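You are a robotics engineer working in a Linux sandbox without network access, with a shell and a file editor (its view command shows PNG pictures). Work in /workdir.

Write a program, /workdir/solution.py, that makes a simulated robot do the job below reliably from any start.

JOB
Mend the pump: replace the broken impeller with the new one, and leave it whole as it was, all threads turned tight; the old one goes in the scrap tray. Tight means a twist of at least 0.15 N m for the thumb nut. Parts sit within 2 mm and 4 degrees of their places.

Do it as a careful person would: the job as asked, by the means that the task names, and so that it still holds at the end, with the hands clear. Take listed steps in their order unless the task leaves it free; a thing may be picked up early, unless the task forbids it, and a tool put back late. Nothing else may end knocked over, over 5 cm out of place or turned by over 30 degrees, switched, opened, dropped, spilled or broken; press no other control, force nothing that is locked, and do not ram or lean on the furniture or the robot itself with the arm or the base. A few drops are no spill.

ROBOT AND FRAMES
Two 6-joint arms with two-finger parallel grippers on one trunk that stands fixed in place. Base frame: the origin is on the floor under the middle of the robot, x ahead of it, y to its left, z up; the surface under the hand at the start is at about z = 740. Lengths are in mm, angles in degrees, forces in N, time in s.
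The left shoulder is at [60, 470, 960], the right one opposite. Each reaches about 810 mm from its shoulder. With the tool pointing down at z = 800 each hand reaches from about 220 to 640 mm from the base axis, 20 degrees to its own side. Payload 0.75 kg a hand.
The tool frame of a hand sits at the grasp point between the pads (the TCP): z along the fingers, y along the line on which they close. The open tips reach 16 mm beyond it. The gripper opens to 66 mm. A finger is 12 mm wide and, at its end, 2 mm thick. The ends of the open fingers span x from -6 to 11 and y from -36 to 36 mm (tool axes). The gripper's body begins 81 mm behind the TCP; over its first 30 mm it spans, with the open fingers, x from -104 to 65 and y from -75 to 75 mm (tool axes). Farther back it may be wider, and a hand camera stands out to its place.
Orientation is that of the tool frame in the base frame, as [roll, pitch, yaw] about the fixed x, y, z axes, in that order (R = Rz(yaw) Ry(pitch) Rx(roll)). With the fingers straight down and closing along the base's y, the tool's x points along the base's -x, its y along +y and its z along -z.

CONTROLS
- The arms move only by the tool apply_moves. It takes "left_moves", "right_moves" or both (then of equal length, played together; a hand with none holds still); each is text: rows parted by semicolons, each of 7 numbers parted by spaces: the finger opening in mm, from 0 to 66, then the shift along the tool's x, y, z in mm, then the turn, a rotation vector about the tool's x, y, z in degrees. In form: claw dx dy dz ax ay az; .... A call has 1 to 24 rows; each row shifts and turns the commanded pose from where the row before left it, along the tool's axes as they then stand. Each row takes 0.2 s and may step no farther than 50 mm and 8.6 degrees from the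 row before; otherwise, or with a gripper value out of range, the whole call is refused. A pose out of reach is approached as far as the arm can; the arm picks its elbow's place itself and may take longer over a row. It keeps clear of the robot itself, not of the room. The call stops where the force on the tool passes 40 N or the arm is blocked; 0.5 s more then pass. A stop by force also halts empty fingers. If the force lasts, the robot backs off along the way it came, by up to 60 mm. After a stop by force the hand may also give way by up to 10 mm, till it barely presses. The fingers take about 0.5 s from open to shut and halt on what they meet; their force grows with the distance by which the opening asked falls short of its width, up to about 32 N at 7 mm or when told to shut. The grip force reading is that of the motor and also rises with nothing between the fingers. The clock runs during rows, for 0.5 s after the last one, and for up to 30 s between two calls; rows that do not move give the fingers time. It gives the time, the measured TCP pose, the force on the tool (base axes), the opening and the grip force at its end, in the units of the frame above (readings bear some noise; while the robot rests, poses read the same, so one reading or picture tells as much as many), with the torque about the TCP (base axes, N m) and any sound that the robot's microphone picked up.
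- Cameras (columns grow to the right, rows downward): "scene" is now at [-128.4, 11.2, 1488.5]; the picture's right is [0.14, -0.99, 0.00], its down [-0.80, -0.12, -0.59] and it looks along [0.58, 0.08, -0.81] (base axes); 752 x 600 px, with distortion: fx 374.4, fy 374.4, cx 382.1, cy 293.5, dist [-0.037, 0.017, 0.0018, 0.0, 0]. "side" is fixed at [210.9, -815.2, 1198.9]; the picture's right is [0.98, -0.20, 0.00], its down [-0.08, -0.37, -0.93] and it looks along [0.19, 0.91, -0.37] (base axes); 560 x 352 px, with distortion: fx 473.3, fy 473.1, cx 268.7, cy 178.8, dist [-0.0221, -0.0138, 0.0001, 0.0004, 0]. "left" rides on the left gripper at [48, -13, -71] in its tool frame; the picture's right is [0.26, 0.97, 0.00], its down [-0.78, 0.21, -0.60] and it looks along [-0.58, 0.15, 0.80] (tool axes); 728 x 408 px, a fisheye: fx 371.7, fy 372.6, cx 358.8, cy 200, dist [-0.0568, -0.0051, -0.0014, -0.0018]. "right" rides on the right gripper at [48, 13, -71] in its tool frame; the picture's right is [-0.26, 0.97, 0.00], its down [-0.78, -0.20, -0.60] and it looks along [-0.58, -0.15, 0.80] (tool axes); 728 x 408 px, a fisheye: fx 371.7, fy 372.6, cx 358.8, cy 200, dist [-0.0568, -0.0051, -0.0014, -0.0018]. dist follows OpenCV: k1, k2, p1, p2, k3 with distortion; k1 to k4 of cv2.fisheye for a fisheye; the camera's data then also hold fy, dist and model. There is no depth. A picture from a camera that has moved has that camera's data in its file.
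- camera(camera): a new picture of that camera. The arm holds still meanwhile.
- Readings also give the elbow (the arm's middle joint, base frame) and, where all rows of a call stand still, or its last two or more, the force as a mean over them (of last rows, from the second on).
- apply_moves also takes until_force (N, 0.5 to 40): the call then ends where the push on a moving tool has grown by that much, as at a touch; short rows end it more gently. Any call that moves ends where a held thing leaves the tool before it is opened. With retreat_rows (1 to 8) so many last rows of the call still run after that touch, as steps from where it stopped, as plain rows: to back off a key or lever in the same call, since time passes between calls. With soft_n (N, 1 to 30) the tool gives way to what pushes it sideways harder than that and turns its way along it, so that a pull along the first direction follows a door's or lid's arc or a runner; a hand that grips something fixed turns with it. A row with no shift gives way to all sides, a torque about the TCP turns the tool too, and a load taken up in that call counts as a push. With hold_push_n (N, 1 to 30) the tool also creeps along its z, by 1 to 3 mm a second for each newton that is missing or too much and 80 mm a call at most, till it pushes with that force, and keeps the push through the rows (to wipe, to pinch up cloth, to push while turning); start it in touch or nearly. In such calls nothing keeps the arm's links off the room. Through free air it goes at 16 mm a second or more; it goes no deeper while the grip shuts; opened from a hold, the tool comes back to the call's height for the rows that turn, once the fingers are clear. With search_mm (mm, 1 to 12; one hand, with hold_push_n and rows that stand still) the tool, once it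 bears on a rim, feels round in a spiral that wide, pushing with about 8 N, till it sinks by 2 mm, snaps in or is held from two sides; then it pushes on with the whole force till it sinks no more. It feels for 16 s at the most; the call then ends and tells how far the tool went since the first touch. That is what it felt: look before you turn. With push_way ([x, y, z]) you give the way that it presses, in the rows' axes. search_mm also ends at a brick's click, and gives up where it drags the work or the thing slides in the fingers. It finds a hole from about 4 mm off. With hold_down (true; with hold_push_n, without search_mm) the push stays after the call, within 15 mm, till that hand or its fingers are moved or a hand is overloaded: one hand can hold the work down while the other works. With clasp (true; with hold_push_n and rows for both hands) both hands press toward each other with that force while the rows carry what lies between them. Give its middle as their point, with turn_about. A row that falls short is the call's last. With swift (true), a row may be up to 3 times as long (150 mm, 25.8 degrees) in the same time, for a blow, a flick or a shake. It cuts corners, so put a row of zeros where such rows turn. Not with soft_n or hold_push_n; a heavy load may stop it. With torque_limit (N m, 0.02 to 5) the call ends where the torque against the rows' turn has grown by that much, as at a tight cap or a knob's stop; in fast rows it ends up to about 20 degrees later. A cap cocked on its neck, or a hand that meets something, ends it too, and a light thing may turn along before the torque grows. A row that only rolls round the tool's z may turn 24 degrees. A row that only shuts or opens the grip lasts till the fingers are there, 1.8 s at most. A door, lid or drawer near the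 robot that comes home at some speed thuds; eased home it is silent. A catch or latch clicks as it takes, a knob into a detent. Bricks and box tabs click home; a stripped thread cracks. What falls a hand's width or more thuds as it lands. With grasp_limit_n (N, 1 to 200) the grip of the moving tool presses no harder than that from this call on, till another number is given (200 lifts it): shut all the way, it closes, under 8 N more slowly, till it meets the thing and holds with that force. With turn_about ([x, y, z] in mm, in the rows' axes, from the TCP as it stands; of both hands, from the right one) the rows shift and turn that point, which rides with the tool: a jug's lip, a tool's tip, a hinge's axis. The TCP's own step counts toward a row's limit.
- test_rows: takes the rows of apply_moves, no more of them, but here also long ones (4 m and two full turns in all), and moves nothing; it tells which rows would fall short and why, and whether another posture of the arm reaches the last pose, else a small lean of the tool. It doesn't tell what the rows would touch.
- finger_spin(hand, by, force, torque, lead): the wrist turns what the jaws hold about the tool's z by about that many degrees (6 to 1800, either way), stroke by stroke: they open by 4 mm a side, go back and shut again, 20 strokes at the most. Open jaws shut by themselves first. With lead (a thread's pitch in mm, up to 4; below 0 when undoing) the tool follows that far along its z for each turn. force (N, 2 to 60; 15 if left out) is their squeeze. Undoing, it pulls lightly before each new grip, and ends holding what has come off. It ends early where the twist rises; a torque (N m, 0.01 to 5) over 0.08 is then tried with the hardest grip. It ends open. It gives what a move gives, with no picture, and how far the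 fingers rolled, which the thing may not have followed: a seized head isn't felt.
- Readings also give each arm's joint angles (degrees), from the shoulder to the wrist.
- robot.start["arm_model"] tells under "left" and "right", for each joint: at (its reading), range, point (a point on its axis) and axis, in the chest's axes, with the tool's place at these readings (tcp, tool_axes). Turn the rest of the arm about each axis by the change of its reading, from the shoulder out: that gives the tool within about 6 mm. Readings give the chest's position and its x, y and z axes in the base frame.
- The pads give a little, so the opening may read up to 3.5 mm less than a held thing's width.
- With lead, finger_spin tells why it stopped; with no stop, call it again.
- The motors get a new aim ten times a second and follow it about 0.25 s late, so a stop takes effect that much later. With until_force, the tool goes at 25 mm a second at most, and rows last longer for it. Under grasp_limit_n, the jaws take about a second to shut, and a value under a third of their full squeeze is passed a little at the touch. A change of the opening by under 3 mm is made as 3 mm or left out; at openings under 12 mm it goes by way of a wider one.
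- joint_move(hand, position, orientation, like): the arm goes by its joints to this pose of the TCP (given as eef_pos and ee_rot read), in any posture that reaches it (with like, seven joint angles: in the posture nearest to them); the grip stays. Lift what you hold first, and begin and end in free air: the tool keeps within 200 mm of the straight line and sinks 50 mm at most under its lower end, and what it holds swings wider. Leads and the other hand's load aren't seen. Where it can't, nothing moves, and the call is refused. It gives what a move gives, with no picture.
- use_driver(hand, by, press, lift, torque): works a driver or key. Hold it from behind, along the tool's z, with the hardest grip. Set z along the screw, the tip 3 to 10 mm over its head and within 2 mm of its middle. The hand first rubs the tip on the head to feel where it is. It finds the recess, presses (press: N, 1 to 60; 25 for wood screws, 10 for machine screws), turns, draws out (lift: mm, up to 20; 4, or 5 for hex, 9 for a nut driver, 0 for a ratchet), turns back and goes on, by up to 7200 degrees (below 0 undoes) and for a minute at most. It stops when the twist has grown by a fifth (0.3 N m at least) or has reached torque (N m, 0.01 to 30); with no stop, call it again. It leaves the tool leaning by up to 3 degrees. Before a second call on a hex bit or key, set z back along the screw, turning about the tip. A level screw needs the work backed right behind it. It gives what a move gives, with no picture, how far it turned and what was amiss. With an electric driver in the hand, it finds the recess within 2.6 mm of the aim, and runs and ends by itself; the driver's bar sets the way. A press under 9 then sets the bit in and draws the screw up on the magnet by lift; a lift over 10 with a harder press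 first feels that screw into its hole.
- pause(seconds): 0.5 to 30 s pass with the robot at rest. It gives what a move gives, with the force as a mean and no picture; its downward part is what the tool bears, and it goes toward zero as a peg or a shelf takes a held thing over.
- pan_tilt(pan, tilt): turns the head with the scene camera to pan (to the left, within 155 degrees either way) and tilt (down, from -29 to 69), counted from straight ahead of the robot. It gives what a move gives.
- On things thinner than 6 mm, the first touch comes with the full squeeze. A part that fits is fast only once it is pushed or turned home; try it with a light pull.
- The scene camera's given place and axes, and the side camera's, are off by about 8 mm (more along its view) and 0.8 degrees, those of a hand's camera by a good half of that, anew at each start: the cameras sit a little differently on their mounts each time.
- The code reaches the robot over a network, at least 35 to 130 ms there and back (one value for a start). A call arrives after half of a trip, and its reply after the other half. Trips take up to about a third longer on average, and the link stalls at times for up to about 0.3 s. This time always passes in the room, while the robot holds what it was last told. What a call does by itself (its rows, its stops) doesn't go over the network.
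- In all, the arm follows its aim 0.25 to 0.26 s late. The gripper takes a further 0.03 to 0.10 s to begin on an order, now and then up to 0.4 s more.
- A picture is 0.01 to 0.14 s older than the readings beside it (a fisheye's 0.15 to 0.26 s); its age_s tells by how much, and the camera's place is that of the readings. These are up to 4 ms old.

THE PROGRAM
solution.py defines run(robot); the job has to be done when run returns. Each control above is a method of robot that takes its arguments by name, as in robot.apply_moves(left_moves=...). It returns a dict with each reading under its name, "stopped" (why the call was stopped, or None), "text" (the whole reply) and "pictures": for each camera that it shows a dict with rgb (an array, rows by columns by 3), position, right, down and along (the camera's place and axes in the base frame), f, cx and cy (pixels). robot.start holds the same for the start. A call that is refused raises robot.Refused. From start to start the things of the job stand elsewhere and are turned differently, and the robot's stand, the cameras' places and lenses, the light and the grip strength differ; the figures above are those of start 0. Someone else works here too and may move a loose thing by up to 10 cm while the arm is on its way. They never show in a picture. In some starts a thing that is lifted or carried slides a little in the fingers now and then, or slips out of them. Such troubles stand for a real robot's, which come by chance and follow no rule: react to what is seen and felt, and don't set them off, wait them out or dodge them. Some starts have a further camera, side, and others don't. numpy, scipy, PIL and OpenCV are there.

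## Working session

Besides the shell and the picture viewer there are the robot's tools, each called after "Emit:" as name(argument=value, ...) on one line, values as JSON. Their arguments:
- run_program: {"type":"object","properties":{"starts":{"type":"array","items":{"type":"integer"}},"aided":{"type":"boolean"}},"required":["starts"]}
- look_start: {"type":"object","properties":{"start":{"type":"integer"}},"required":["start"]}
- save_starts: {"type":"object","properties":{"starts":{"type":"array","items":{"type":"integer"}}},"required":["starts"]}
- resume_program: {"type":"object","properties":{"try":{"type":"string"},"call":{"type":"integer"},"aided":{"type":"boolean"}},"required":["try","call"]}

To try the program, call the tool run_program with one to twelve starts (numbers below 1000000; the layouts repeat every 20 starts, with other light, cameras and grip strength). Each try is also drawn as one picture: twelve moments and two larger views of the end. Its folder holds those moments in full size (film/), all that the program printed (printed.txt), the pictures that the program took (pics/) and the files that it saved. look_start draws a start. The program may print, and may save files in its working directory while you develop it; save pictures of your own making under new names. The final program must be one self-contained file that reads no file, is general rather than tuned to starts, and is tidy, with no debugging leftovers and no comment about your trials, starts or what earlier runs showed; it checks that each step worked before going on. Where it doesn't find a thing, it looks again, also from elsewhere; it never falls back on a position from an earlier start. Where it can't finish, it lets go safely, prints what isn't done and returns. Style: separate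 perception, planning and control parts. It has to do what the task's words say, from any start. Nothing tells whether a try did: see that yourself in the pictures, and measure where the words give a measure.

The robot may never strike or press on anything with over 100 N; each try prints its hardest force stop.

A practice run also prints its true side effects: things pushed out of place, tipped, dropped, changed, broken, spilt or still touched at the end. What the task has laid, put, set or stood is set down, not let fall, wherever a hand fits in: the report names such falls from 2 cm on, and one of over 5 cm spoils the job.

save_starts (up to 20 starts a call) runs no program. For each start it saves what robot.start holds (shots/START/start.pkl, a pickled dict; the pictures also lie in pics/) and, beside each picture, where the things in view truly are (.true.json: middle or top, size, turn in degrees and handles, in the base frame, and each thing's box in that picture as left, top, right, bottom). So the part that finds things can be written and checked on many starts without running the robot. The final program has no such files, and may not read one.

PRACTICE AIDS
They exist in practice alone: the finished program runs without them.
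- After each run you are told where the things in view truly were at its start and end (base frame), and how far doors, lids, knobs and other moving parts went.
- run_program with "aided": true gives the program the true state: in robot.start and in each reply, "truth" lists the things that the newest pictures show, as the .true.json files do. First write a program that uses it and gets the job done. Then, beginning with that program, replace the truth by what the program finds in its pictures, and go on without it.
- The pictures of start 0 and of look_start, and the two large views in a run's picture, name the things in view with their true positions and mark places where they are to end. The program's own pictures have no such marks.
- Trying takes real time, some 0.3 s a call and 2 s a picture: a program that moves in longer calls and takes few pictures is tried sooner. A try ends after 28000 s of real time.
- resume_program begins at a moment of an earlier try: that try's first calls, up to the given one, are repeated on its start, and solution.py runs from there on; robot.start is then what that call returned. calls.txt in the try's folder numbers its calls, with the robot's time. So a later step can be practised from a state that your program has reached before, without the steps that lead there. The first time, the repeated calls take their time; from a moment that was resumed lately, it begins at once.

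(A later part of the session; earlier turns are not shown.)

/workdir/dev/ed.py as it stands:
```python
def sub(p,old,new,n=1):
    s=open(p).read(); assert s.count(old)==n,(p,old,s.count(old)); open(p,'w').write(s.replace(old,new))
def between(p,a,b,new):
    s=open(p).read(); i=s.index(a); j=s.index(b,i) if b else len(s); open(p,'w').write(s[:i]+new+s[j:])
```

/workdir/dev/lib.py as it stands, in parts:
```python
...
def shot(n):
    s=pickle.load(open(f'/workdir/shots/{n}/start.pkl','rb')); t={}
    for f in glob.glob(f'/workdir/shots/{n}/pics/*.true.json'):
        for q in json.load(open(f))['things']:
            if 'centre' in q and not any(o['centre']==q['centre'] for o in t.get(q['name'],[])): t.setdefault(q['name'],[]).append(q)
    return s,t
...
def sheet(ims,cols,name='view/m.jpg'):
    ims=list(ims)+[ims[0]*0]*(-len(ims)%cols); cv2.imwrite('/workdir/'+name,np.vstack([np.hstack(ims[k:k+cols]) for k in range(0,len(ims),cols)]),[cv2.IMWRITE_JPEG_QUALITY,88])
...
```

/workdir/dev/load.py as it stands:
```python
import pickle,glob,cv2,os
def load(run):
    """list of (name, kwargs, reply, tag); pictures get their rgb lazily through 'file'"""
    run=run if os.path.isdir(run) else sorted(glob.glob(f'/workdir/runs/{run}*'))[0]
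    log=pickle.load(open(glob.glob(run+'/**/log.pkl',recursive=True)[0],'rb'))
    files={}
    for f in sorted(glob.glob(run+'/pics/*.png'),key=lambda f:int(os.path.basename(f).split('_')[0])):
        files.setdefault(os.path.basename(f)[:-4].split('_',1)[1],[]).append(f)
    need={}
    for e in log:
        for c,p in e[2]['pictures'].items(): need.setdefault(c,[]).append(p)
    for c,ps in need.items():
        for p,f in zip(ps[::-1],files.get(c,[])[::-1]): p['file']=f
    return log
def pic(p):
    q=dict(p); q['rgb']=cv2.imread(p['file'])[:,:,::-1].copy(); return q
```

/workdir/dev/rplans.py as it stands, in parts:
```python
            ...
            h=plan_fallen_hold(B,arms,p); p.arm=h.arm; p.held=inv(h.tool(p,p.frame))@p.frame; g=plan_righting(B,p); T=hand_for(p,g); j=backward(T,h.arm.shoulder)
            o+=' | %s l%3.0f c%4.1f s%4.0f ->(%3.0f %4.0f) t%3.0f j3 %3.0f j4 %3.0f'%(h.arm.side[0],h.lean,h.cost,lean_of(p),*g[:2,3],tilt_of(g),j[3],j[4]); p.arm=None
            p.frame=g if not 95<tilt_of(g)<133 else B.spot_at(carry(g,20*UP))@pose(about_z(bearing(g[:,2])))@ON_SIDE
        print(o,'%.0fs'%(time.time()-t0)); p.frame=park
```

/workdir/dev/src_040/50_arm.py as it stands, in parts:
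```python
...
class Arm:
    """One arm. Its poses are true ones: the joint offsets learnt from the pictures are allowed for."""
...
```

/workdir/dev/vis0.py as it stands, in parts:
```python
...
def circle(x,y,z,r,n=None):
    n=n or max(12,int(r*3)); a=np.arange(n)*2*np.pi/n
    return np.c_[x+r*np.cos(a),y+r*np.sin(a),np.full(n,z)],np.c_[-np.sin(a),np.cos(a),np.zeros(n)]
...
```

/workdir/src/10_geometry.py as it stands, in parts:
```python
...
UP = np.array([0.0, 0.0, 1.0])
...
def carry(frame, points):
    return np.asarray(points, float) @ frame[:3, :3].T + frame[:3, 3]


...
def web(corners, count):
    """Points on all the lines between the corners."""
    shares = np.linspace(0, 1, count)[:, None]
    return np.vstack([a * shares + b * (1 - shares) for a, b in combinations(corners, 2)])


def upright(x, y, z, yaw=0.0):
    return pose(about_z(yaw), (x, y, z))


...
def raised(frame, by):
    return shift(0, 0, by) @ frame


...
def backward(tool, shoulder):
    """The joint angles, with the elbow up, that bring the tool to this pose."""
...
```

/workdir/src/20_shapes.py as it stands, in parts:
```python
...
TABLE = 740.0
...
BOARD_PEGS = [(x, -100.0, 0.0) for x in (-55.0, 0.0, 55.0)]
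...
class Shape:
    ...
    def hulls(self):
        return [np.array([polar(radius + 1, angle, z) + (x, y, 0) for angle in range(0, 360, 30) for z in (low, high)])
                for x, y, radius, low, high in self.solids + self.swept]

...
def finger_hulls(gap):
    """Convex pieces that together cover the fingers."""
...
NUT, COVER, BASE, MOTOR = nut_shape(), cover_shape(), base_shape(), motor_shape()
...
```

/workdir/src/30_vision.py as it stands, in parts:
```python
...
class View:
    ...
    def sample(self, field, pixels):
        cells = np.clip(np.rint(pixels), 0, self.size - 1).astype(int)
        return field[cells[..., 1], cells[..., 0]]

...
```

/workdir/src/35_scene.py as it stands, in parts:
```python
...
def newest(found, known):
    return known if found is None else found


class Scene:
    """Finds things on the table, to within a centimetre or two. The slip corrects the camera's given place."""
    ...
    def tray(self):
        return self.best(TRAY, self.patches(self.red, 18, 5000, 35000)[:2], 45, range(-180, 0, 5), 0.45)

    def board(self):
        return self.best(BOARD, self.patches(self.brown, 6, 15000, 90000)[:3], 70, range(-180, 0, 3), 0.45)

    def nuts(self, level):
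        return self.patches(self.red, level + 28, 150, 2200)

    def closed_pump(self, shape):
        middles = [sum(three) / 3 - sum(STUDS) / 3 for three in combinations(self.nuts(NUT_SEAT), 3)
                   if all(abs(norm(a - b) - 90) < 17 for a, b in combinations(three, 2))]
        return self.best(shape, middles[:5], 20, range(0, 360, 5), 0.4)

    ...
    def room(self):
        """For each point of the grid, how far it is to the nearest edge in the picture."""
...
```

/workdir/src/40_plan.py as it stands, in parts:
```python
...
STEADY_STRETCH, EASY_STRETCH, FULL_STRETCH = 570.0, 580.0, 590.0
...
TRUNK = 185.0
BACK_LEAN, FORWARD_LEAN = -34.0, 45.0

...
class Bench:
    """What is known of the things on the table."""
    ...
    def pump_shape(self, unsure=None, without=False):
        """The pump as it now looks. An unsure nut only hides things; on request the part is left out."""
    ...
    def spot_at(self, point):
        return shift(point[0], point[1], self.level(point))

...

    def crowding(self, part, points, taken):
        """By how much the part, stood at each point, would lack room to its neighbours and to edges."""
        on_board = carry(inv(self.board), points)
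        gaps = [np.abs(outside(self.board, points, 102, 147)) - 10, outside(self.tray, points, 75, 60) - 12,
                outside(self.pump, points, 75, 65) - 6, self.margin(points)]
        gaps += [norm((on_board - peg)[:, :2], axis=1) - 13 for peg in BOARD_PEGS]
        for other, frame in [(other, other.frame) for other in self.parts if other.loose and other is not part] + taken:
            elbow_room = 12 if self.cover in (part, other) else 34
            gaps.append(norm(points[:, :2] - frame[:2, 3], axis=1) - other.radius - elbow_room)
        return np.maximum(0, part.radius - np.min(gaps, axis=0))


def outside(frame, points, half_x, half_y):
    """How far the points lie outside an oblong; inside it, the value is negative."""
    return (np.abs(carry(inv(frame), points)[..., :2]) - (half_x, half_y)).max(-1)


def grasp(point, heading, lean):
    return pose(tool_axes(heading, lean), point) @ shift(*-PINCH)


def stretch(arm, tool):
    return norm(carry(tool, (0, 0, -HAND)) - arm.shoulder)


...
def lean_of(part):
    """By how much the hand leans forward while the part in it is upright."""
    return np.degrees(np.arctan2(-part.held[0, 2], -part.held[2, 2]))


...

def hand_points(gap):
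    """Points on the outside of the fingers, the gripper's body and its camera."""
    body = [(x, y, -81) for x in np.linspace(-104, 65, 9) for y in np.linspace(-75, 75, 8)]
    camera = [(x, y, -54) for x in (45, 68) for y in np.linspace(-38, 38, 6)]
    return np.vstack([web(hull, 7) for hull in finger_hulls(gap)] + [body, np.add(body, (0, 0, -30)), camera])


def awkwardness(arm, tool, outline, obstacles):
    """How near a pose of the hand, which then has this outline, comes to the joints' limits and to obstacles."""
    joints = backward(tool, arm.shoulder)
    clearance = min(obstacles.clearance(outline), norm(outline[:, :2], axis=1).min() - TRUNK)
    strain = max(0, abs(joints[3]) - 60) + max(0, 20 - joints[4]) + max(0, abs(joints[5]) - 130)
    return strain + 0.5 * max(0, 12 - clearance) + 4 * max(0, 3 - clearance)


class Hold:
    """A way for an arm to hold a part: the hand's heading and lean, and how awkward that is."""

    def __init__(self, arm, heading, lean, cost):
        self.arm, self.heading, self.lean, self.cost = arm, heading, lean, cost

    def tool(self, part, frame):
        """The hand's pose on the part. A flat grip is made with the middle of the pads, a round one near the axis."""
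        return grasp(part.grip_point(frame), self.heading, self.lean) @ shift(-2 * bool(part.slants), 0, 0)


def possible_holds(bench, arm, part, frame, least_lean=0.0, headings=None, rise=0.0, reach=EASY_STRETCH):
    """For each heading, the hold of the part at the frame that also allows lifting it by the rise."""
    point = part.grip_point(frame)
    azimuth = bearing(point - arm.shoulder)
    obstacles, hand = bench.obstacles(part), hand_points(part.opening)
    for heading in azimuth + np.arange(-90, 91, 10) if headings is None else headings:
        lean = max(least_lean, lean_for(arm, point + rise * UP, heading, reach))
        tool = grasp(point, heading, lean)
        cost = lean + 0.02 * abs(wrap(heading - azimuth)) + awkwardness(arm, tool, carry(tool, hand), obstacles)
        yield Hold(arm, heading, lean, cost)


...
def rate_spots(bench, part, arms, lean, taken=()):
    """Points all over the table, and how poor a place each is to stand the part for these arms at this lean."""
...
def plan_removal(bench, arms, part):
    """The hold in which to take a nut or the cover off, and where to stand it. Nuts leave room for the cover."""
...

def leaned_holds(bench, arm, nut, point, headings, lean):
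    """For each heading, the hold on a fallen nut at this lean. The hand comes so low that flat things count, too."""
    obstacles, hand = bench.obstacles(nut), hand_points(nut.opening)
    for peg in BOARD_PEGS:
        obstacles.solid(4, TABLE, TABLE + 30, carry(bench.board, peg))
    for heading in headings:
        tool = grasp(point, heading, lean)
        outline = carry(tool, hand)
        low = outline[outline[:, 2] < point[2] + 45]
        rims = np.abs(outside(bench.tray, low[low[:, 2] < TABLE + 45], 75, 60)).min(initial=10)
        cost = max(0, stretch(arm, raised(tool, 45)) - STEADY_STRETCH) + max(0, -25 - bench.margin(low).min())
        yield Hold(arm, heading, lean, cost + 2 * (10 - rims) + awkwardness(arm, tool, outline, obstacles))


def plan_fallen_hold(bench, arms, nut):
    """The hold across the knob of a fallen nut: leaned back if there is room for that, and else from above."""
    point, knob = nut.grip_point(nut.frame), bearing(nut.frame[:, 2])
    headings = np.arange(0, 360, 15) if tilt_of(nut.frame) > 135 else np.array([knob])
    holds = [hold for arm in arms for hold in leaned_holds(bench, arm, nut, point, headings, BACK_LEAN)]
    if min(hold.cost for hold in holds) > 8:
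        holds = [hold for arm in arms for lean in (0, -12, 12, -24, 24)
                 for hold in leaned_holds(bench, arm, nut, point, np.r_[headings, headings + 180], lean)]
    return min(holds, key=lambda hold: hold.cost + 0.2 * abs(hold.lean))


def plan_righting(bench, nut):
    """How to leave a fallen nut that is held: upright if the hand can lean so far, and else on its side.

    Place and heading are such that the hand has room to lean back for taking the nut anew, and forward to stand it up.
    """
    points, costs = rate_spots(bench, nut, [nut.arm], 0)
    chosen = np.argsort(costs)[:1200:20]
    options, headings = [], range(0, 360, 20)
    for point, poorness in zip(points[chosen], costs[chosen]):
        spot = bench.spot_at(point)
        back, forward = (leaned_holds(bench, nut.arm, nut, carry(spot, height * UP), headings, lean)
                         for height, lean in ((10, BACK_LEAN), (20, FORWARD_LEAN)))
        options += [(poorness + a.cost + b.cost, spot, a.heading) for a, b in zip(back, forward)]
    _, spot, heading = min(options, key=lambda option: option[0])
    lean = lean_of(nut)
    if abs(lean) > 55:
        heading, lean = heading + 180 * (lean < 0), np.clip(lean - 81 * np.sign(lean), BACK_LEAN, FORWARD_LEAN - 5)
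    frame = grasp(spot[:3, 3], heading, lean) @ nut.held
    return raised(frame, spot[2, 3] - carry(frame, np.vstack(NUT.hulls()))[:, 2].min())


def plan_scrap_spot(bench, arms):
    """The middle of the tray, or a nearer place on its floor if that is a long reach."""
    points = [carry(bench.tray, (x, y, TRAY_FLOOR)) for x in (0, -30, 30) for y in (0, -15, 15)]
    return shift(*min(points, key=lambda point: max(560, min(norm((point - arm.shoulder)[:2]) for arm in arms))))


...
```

```bash
cd /workdir; python3 - <<'E'
import sys; sys.path.insert(0,'dev')
from ed import *
P='src/40_plan.py'
sub(P,'BACK_LEAN, FORWARD_LEAN = -34.0, 45.0','BACK_LEAN, FORWARD_LEAN = -35.0, 44.0')
between(P,'def plan_righting(','def plan_scrap_spot(','''def plan_righting(bench, nut):
    """How to leave a fallen nut that is held: upright if the hand can lean so far, else on its side, else on its head.

    Place and heading are such that the hand has room to lean back for taking the nut anew, and forward to stand it up.
    """
    upright_lean = lean_of(nut)
    for tilt, tolerance in ((0, 8), (81, 35), (180, 90)):
        needed = upright_lean - tilt * np.sign(upright_lean)
        lean = np.clip(needed, BACK_LEAN, FORWARD_LEAN)
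        if abs(needed - lean) < tolerance:
            break
    stances = [(180 * (upright_lean < 0), lean)] + [(0, BACK_LEAN), (0, FORWARD_LEAN)] * (tilt > 0)
    points, costs = rate_spots(bench, nut, [nut.arm], 0)
    options = []
    for k in np.argsort(costs)[:900:30]:
        spot, headings = bench.spot_at(points[k]), np.arange(0, 360, 30)
        holds = [leaned_holds(bench, nut.arm, nut, carry(spot, 12 * UP), headings + about, by) for about, by in stances]
        options += [(costs[k] + sum(hold.cost for hold in each), spot, each[0].heading) for each in zip(*holds)]
    _, spot, heading = min(options, key=lambda option: option[0])
    frame = grasp(spot[:3, 3], heading, lean) @ nut.held
    return raised(frame, spot[2, 3] - carry(frame, np.vstack(NUT.hulls()))[:, 2].min())


''')
E
(timeout 550 python3 -u dev/rplans.py 0 2 4 6 8 | cut -c1-230 > /tmp/a.txt & timeout 550 python3 -u dev/rplans.py 1 11 13 15 19 | cut -c1-230 > /tmp/b.txt; wait); cat /tmp/a.txt /tmp/b.txt
```

```text
 0 (339  214) t180 | l l-35 c 0.0 s 145 ->(373  173) t101 j3  59 j4  54 | l l-35 c 0.0 s  46 ->(421  145) t  2 j3 -50 j4  64 4s
 0 (529   28) t 81 | r l 24 c20.1 s -57 ->(297 -152) t 81 j3  27 j4  55 | r l  0 c 0.0 s  81 ->(380 -195) t 81 j3  -0 j4  43 | r l-12 c 0.0 s -93 ->(380 -195) t 81 j3 -16 j4  48 | r l-12 c 0.0 s -93 ->(380 -195) t 81 j3 -16 j4  48
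 0 (328 -169) t180 | r l  0 c 0.0 s 180 ->(330 -258) t180 j3  -0 j4  34 | r l-35 c 0.0 s 145 ->(389 -181) t101 j3 -41 j4  73 | r l 12 c 0.9 s  93 ->(346 -285) t 81 j3  21 j4  35 | r l-35 c 0.0 s  46 ->(503 -113) t  2 j3 -51 j4  63
 2 (513 -269) t180 | r l-35 c 4.1 s 145 ->(498 -244) t101 j3 -33 j4  92 | r l  0 c 0.0 s  81 ->(498 -239) t 81 j3  -0 j4  53 | r l-35 c 3.8 s  46 ->(498 -269) t  2 j3 -33 j4  93 8s
 2 (484 -311) t 81 | r l 12 c 4.2 s -69 ->(562 -357) t 81 j3 -15 j4  54 | r l-35 c 2.4 s  46 ->(546 -283) t  2 j3  54 j4  59 5s
 2 (490 -308) t 81 | r l  0 c 0.0 s -81 ->(492 -355) t 81 j3  -0 j4  49 | r l-35 c 4.0 s  46 ->(498 -295) t  2 j3  58 j4  55 5s
 4 (392 -146) t 81 | r l 12 c15.9 s  93 ->(450 -349) t 81 j3  18 j4  39 | r l  0 c19.0 s  81 ->(450 -349) t 81 j3   0 j4  44 | r l  0 c19.0 s  81 ->(450 -349) t 81 j3   0 j4  44 | r l  0 c19.0 s  81 ->(450 -349) t 81 j3   0 j4  44
 4 (484 -217) t 81 | r l  0 c 3.4 s -81 ->(474 -391) t 81 j3   0 j4  45 | r l  0 c 0.0 s  81 ->(474 -391) t 81 j3   0 j4  45 | r l  0 c 0.0 s  81 ->(474 -391) t 81 j3   0 j4  45 | r l  0 c 0.0 s  81 ->(474 -391) t 81 j3   0 j4  45
 4 (415 -276) t 81 | r l  0 c 0.0 s -81 ->(438 -391) t 81 j3   0 j4  40 | r l  0 c 0.0 s  81 ->(438 -391) t 81 j3   0 j4  40 | r l  0 c 0.0 s  81 ->(438 -391) t 81 j3   0 j4  40 | r l  0 c 0.0 s  81 ->(438 -391) t 81 j3   0 j4  40
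 6 (555  100) t 81 | l l 24 c 0.4 s 105 ->(522  301) t 81 j3 -32 j4  49 | l l-35 c 1.9 s  46 ->(504  271) t  2 j3 -58 j4  54 4s
 6 (337  311) t 81 | l l  0 c 0.5 s -81 ->(490  279) t 81 j3  -0 j4  51 | l l-35 c 0.8 s  46 ->(463  223) t  2 j3 -45 j4  71 4s
 6 (574  177) t 81 | l l-35 c 7.4 s  46 ->(493  217) t  2 j3 -44 j4  76 1s
 8 (295 -209) t180 | r l  0 c 0.2 s 180 ->(510 -282) t180 j3   0 j4  53 | r l-35 c 0.6 s 145 ->(510 -308) t101 j3  58 j4  54 | r l  0 c 0.0 s  81 ->(510 -313) t 81 j3   0 j4  54 | r l  0 c 0.0 s  81 ->(510 -313) t 81 j3   0 j4  54
 8 (534  -94) t180 | r l 12 c 1.4 s-168 ->(510 -288) t180 j3 -12 j4  61 | r l-35 c 6.6 s 145 ->(510 -314) t101 j3  58 j4  55 | r l  0 c 0.0 s  81 ->(510 -319) t 81 j3   0 j4  53 | r l  0 c 0.0 s  81 ->(510 -319) t 81 j3   0 j4  53
 8 (526 -168) t180 | r l-35 c 1.3 s 145 ->(504 -260) t101 j3  61 j4  51 | r l-35 c 5.4 s  46 ->(522 -235) t  2 j3  58 j4  54 4s
 1 (435  142) t180 | l l-35 c 0.0 s 145 ->(463  203) t101 j3 -48 j4  68 | l l-35 c 0.0 s  46 ->(445   73) t  2 j3 -49 j4  67 5s
 1 (391  118) t 81 | l l  0 c 0.3 s -81 ->(490  195) t 81 j3  -0 j4  58 | l l-35 c 0.0 s  46 ->(473  167) t  2 j3  56 j4  56 6s
 1 (502  -85) t180 | r l-12 c 0.0 s 168 ->(480 -216) t180 j3 -11 j4  65 | r l-35 c 0.0 s 145 ->(492 -254) t101 j3  63 j4  50 | r l-35 c 0.0 s  46 ->(463  -79) t  2 j3  48 j4  69 9s
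11 (483  -77) t180 | r l-35 c 0.4 s 145 ->(443 -253) t101 j3 -48 j4  65 | r l  0 c 0.8 s  81 ->(408 -409) t 81 j3   0 j4  36 | r l-35 c 0.0 s  46 ->(455 -275) t  2 j3 -47 j4  67 10s
11 (334  -65) t 81 | r l  0 c 0.0 s  81 ->(408 -269) t 81 j3  -0 j4  40 | r l-35 c 0.0 s  46 ->(361   17) t  2 j3  54 j4  57 5s
11 (388 -134) t 81 | r l  0 c 0.0 s -81 ->(393 -224) t 81 j3  -0 j4  45 | r l-35 c 2.7 s  46 ->(461 -287) t  2 j3 -48 j4  65 4s
13 (272  -14) t 81 | l l 12 c 1.3 s -69 ->(474  301) t 81 j3  12 j4  59 | l l-35 c 3.5 s  46 ->(558  253) t  2 j3 -53 j4  59 5s
13 (472  137) t 81 | l l 24 c 0.0 s 105 ->(500  201) t 81 j3  27 j4  64 | l l  0 c 0.0 s  81 ->(500  201) t 81 j3   0 j4  59 | l l  0 c 0.0 s  81 ->(500  201) t 81 j3   0 j4  59 | l l  0 c 0.0 s  81 ->(500  201) t 81 j3   0 j4  59
13 (331  162) t 81 | l l  0 c 0.0 s  81 ->(441  236) t 81 j3   0 j4  51 | l l-35 c 0.0 s  46 ->(570  223) t  2 j3 -53 j4  59 4s
15 (369 -104) t 81 | r l  0 c16.3 s  81 ->(436 -261) t 81 j3   0 j4  45 | r l-35 c 4.0 s  46 ->(443 -281) t  2 j3 -47 j4  65 4s
15 (289  155) t 81 | l l-24 c12.2 s-105 ->(411  176) t 81 j3  34 j4  45 | l l-35 c 0.0 s  46 ->(511  169) t  2 j3 -44 j4  78 5s
15 (418 -147) t 81 | r l  0 c 0.0 s  81 ->(392 -189) t 81 j3  -0 j4  45 | r l  0 c 0.0 s  81 ->(392 -189) t 81 j3  -0 j4  45 | r l  0 c 0.0 s  81 ->(392 -189) t 81 j3  -0 j4  45 | r l  0 c 0.0 s  81 ->(392 -189) t 81 j3  -0 j4  45
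19 (385  151) t180 | l l-35 c 0.0 s 145 ->(415  191) t101 j3  62 j4  52 | l l-35 c 4.1 s  46 ->(522  211) t  2 j3 -58 j4  53 5s
19 (558  128) t180 | l l-35 c 0.0 s 145 ->(481  239) t101 j3 -45 j4  71 | l l-35 c 0.0 s  46 ->(475   97) t  2 j3 -47 j4  71 5s
19 (286 -162) t180 | r l  0 c 0.0 s 180 ->(540 -252) t180 j3   0 j4  60 | r l  0 c 0.0 s-180 ->(540 -252) t180 j3   0 j4  60 | r l  0 c 0.0 s 180 ->(540 -252) t180 j3   0 j4  60 | r l  0 c 0.0 s-180 ->(540 -252) t180 j3   0 j4  60
```

```bash
cd /workdir; cat > /tmp/st.py <<'E'
import sys,time,types; sys.path.insert(0,'/workdir/dev')
from lib import *
ims=[]
hp=hand_points; hand_points=lambda g: np.vstack([hp(g)[:-156:9],hp(g)[-156:]])
H=hand_points(36); hand_points=lambda g:H
for n in map(int,sys.argv[1:]):
    s,t=shot(n); rb=types.SimpleNamespace(start=s); arms=[Arm(rb,'left'),Arm(rb,'right')]
    B=Bench(); S=Scene(s['pictures']['scene'],(0,0,0)); B.pump=S.closed_pump(B.pump_shape()); B.board=S.board(); B.tray=newest(S.tray(),upright(540,-260,TABLE,-90)); B.room=S.room()
    for p in B.nuts+[B.cover]:
        h,sp=plan_removal(B,arms,p); p.mounted=False; p.frame=sp
    B.old.mounted=False; B.old.frame=raised(B.tray,4); B.new.mounted=B.cover.mounted=True; p=B.nuts[0]
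    im=cv2.resize(S.view.sample(S.view.rgb,S.ground)[...,::-1].copy(),None,fx=2,fy=2)
    for arm in arms:
        P,C=rate_spots(B,p,[arm],0); ok=[k for k in np.where(C<C.min()+6)[0] if round(P[k,0]/6)%4==0 and round(P[k,1]/6)%4==0]
        best=99
        for k in ok:
            pt=carry(B.spot_at(P[k]),12*UP); c=min(a.cost+b.cost for a,b in zip(*[leaned_holds(B,arm,p,pt,range(0,360,30),l) for l in (-35,44)])); best=min(best,c)
            cv2.circle(im,(int((P[k,1]+600)/1.5)+(3 if arm.side=='left' else -3),int((P[k,0]-180)/1.5)),4,(0,255,0) if c<3 else (0,255,255) if c<10 else (0,0,255),-1 if arm.side=='left' else 1)
        print(n,arm.side,len(ok),'%.1f'%best)
    for q in B.nuts[1:]: cv2.circle(im,(int((q.frame[1,3]+600)/1.5),int((q.frame[0,3]-180)/1.5)),8,(255,0,0),2)
    ims.append(im[::-1,::-1][60:,60:760])
sheet(ims,2)
E
python3 /tmp/st.py 4 8 13 15 19 2
```

```text
4 left 16 21.2
4 right 12 51.4
8 left 55 0.0
8 right 58 6.2
13 left 39 2.1
13 right 25 18.9
15 left 57 2.7
15 right 59 25.4
19 left 61 0.4
19 right 48 30.3
2 left 9 54.0
2 right 33 15.7
```

View /workdir/view/m.jpg

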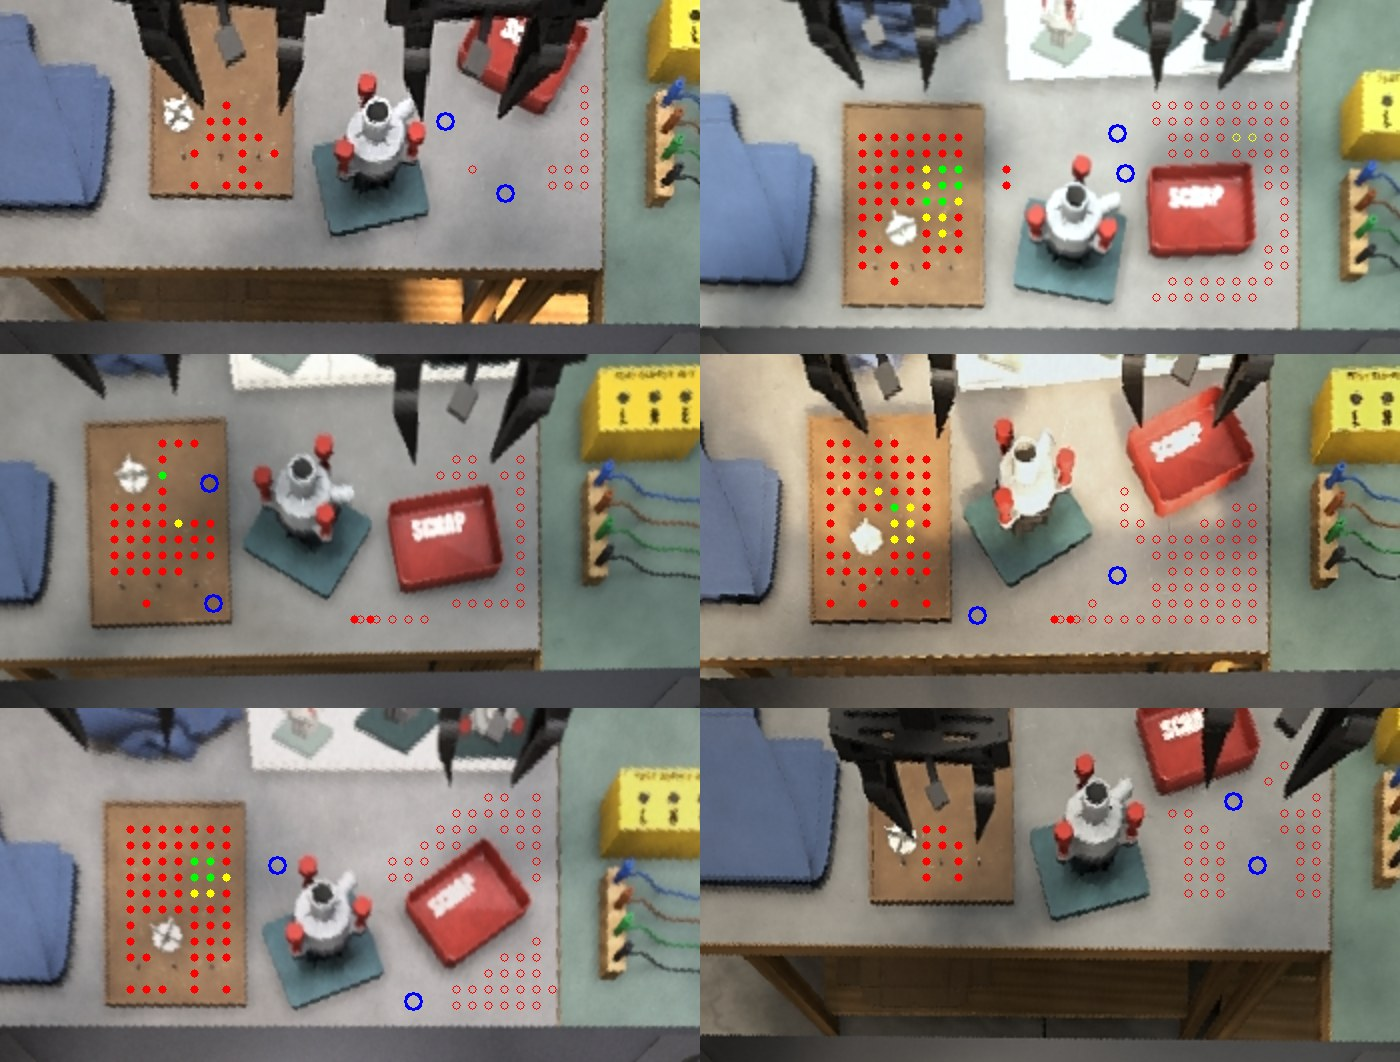

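```bash
cd /workdir; python3 - <<'E'
import sys; sys.path.insert(0,'dev')
from ed import *
P='src/40_plan.py'
sub(P,'BACK_LEAN, FORWARD_LEAN = -35.0, 44.0','BACK_LEAN = -30.0')
sub(P,'''    def crowding(self''','''    def headroom(self, points):
        """How far the points stay above the tray's rim, the board's pegs and what stands round the open part."""
        on_board = carry(inv(self.board), points)[:, :2]
        rim = np.abs(outside(self.tray, points, 75, 60)) < 6
        pegs = np.min([norm(on_board - peg[:2], axis=1) for peg in BOARD_PEGS], axis=0) < 9
        x, y = on_board.T
        heights = np.max([36 * (rim | pegs), 44 * (x < -150), 76 * (x > 620), 1.4 * (y - 180)], axis=0)
        return (points[:, 2] - TABLE - heights).min()

    def crowding(self''')
between(P,'def awkwardness(','class Hold:','''def awkwardness(bench, arm, tool, hand, obstacles):
    """How near a pose of the hand, given by points on its outside, comes to the joints' limits and to obstacles."""
    joints, outline = backward(tool, arm.shoulder), carry(tool, hand)
    clearance = min(obstacles.clearance(outline), norm(outline[:, :2], axis=1).min() - TRUNK)
    strain = max(0, abs(joints[3]) - 65) + max(0, 20 - joints[4]) + max(0, abs(joints[5]) - 130)
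    return strain + 0.5 * max(0, 12 - clearance) + 4 * max(0, 3 - clearance) + max(0, -bench.headroom(outline))


''')
sub(P,"awkwardness(arm, tool, carry(tool, hand), obstacles)","awkwardness(bench, arm, tool, hand, obstacles)")
between(P,'def leaned_holds(','def plan_fallen_hold(','''def leaned_holds(bench, arm, nut, point, headings, lean):
    """For each heading, the hold at this lean on a fallen nut whose knob is at the point."""
    obstacles, hand = bench.obstacles(nut), hand_points(nut.opening, 3)
    for heading in headings:
        tool = grasp(point, heading, lean)
        overreach = max(0, stretch(arm, raised(tool, 45)) - STEADY_STRETCH)
        yield Hold(arm, heading, lean, overreach + awkwardness(bench, arm, tool, hand, obstacles))


''')
sub(P,'def hand_points(gap):','def hand_points(gap, fineness=7):')
sub(P,'web(hull, 7) for hull in finger_hulls(gap)','web(hull, fineness) for hull in finger_hulls(gap)')
between(P,'def plan_righting(','def plan_scrap_spot(','''def plan_righting(bench, nut):
    """How to leave a fallen nut that is held: upright if the hand can lean so far, else on its side, else on its head.

    A nut that is left lying is so placed that the hand has room to lean back when it takes it anew.
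    """
    upright_lean = lean_of(nut)
    for tilt, tolerance, most in ((0, 8, 48), (81, 35, 42), (180, 90, 42)):
        needed = upright_lean - tilt * np.sign(upright_lean)
        lean = np.clip(needed, BACK_LEAN, most)
        if abs(needed - lean) < tolerance:
            break
    stances = [(180 * (upright_lean < 0), lean, 12), (0, BACK_LEAN, 12)] if tilt else [(0, lean, nut.pinch)]
    points, costs = rate_spots(bench, nut, [nut.arm], 0)
    options, headings = [], np.arange(0, 360, 20)
    for k in np.argsort(costs)[:1500:25]:
        spot = bench.spot_at(points[k])
        holds = [leaned_holds(bench, nut.arm, nut, carry(spot, z * UP), headings + about, by) for about, by, z in stances]
        options += [(costs[k] + sum(hold.cost for hold in each), spot, each[0].heading) for each in zip(*holds)]
    _, spot, heading = min(options, key=lambda option: option[0])
    frame = grasp(spot[:3, 3], heading, lean) @ nut.held
    return raised(frame, spot[2, 3] - carry(frame, np.vstack(NUT.hulls()))[:, 2].min())


''')
sub(P,"    if min(hold.cost for hold in holds) > 8:","    if min(hold.cost for hold in holds) > 10:")
E
sed -i 's/p.frame=g if not 95<tilt_of(g)<133 else/p.frame=g if not 95<tilt_of(g)<133 else/; s/ j3 %3.0f j4 %3.0f/ j%3.0f %3.0f/' dev/rplans.py
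(timeout 550 python3 -u dev/rplans.py 0 2 4 6 8 | cut -c1-200 > /tmp/a.txt & timeout 550 python3 -u dev/rplans.py 1 11 13 15 19 | cut -c1-200 > /tmp/b.txt; wait); cat /tmp/a.txt /tmp/b.txt
```

```text
 0 (339  214) t180 | l l-30 c 0.0 s 150 ->(418  217) t108 j-63  47 | l l-30 c 0.4 s  51 ->(415  145) t  3 j-54  66 6s
 0 (529   28) t 81 | r l 24 c20.1 s -57 ->(455  -59) t 81 j 28  35 | r l-30 c 0.0 s  51 ->(439 -115) t  3 j 53  68 5s
 0 (328 -169) t180 | r l-30 c 0.0 s 150 ->(336 -171) t108 j-65  47 | r l-30 c 0.0 s  51 ->(509 -131) t  3 j-51  73 5s
 2 (513 -269) t180 | r l-30 c 0.0 s 150 ->(419 -254) t108 j-60  50 | r l-30 c 0.0 s  51 ->(528 -236) t  3 j 55  65 6s
 2 (484 -311) t 81 | r l  0 c 3.6 s -81 ->(535 -216) t 81 j -0  58 | r l-30 c 0.0 s  51 ->(505 -217) t  3 j 46  80 5s
 2 (490 -308) t 81 | r l  0 c 0.0 s -81 ->(535 -216) t 81 j -0  58 | r l-30 c 0.0 s  51 ->(480 -236) t  3 j 59  60 5s
 4 (392 -146) t 81 | r l 24 c 3.5 s 105 ->(415 -349) t 81 j 46  32 | r l-30 c 0.0 s  51 ->(445 -193) t  3 j 40  87 5s
 4 (484 -217) t 81 | r l-30 c 0.0 s  51 ->(528 -158) t  3 j 57  62 2s
 4 (415 -276) t 81 | r l  0 c 0.0 s -81 ->(444 -266) t 81 j  0  44 | r l-30 c 0.0 s  51 ->(455 -263) t  3 j-63  56 5s
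 6 (555  100) t 81 | l l 24 c 0.4 s 105 ->(415  205) t 81 j 38  36 | l l-30 c 0.0 s  51 ->(468  224) t  3 j-60  59 5s
 6 (337  311) t 81 | l l-30 c 0.0 s  51 ->(474  212) t  3 j-60  59 2s
 6 (574  177) t 81 | l l-30 c 0.0 s  51 ->(474  236) t  3 j-59  60 2s
 8 (295 -209) t180 | r l-30 c 0.0 s 150 ->(502 -259) t108 j 53  57 | r l-30 c 0.0 s  51 ->(492 -194) t  3 j 60  59 5s
 8 (534  -94) t180 | r l 12 c 0.6 s-168 ->(450 -126) t180 j 11  44 | r l-30 c 0.2 s 150 ->(496 -229) t108 j 54  55 | r l-30 c 0.6 s  51 ->(451 -127) t  3 j 52  70 9s
 8 (526 -168) t180 | r l-30 c 0.0 s 150 ->(490 -265) t108 j 53  56 | r l-30 c 0.0 s  51 ->(510 -116) t  3 j 59  58 5s
 1 (435  142) t180 | l l-30 c 0.0 s 150 ->(431  146) t108 j 39  79 | l l-30 c 0.0 s  51 ->(445   73) t  3 j-53  68 6s
 1 (391  118) t 81 | l l  0 c 0.3 s -81 ->(343  157) t 81 j  0  46 | l l-30 c 0.0 s  51 ->(455  179) t  3 j 54  66 5s
 1 (502  -85) t180 | r l-30 c 0.0 s 150 ->(493 -184) t108 j 45  70 | r l-30 c 0.6 s  51 ->(445  -61) t  3 j 53  68 5s
11 (483  -77) t180 | r l-30 c 0.5 s 150 ->(437 -248) t108 j-59  51 | r l-30 c 0.0 s  51 ->(395  -95) t  3 j-47  77 5s
11 (334  -65) t 81 | r l-30 c 0.0 s  51 ->(364   12) t  3 j-61  54 2s
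11 (388 -134) t 81 | r l  0 c 0.0 s -81 ->(432 -218) t 81 j -0  47 | r l-30 c 0.0 s  51 ->(328  -47) t  3 j-53  67 6s
13 (272  -14) t 81 | l l  0 c 0.5 s  81 ->(367  187) t 81 j -0  46 | l l-30 c 0.0 s  51 ->(456  200) t  3 j-63  56 5s
13 (472  137) t 81 | l l 24 c 0.0 s 105 ->(438  230) t 81 j-25  62 | l l-30 c 0.0 s  51 ->(463  199) t  3 j-49  73 5s
13 (331  162) t 81 | l l-30 c 2.4 s  51 ->(505  259) t  3 j-44  82 2s
15 (369 -104) t 81 | r l  0 c15.9 s -81 ->(308  -39) t 81 j -0  53 | r l-30 c 0.0 s  51 ->(433 -139) t  3 j 43  85 5s
15 (289  155) t 81 | l l  0 c 0.0 s  81 ->(294   76) t 81 j  0  49 | l l-30 c 0.0 s  51 ->(499  187) t  3 j-47  78 5s
15 (418 -147) t 81 | r l  0 c 0.0 s  81 ->(402 -134) t 81 j  0  52 | r l-30 c 0.0 s  51 ->(439 -145) t  3 j 52  69 5s
19 (385  151) t180 | l l-30 c 0.0 s 150 ->(449  224) t108 j 56  54 | l l-30 c 3.4 s  51 ->(445  175) t  3 j-51  70 6s
19 (558  128) t180 | l l-30 c 0.0 s 150 ->(473  152) t108 j 40  80 | l l-30 c 0.0 s  51 ->(475   97) t  3 j-51  73 5s
19 (286 -162) t180 | r l-30 c 0.2 s 150 ->(264 -135) t108 j-56  53 | r l-30 c 0.0 s  51 ->(510 -134) t  3 j 59  58 5s
```

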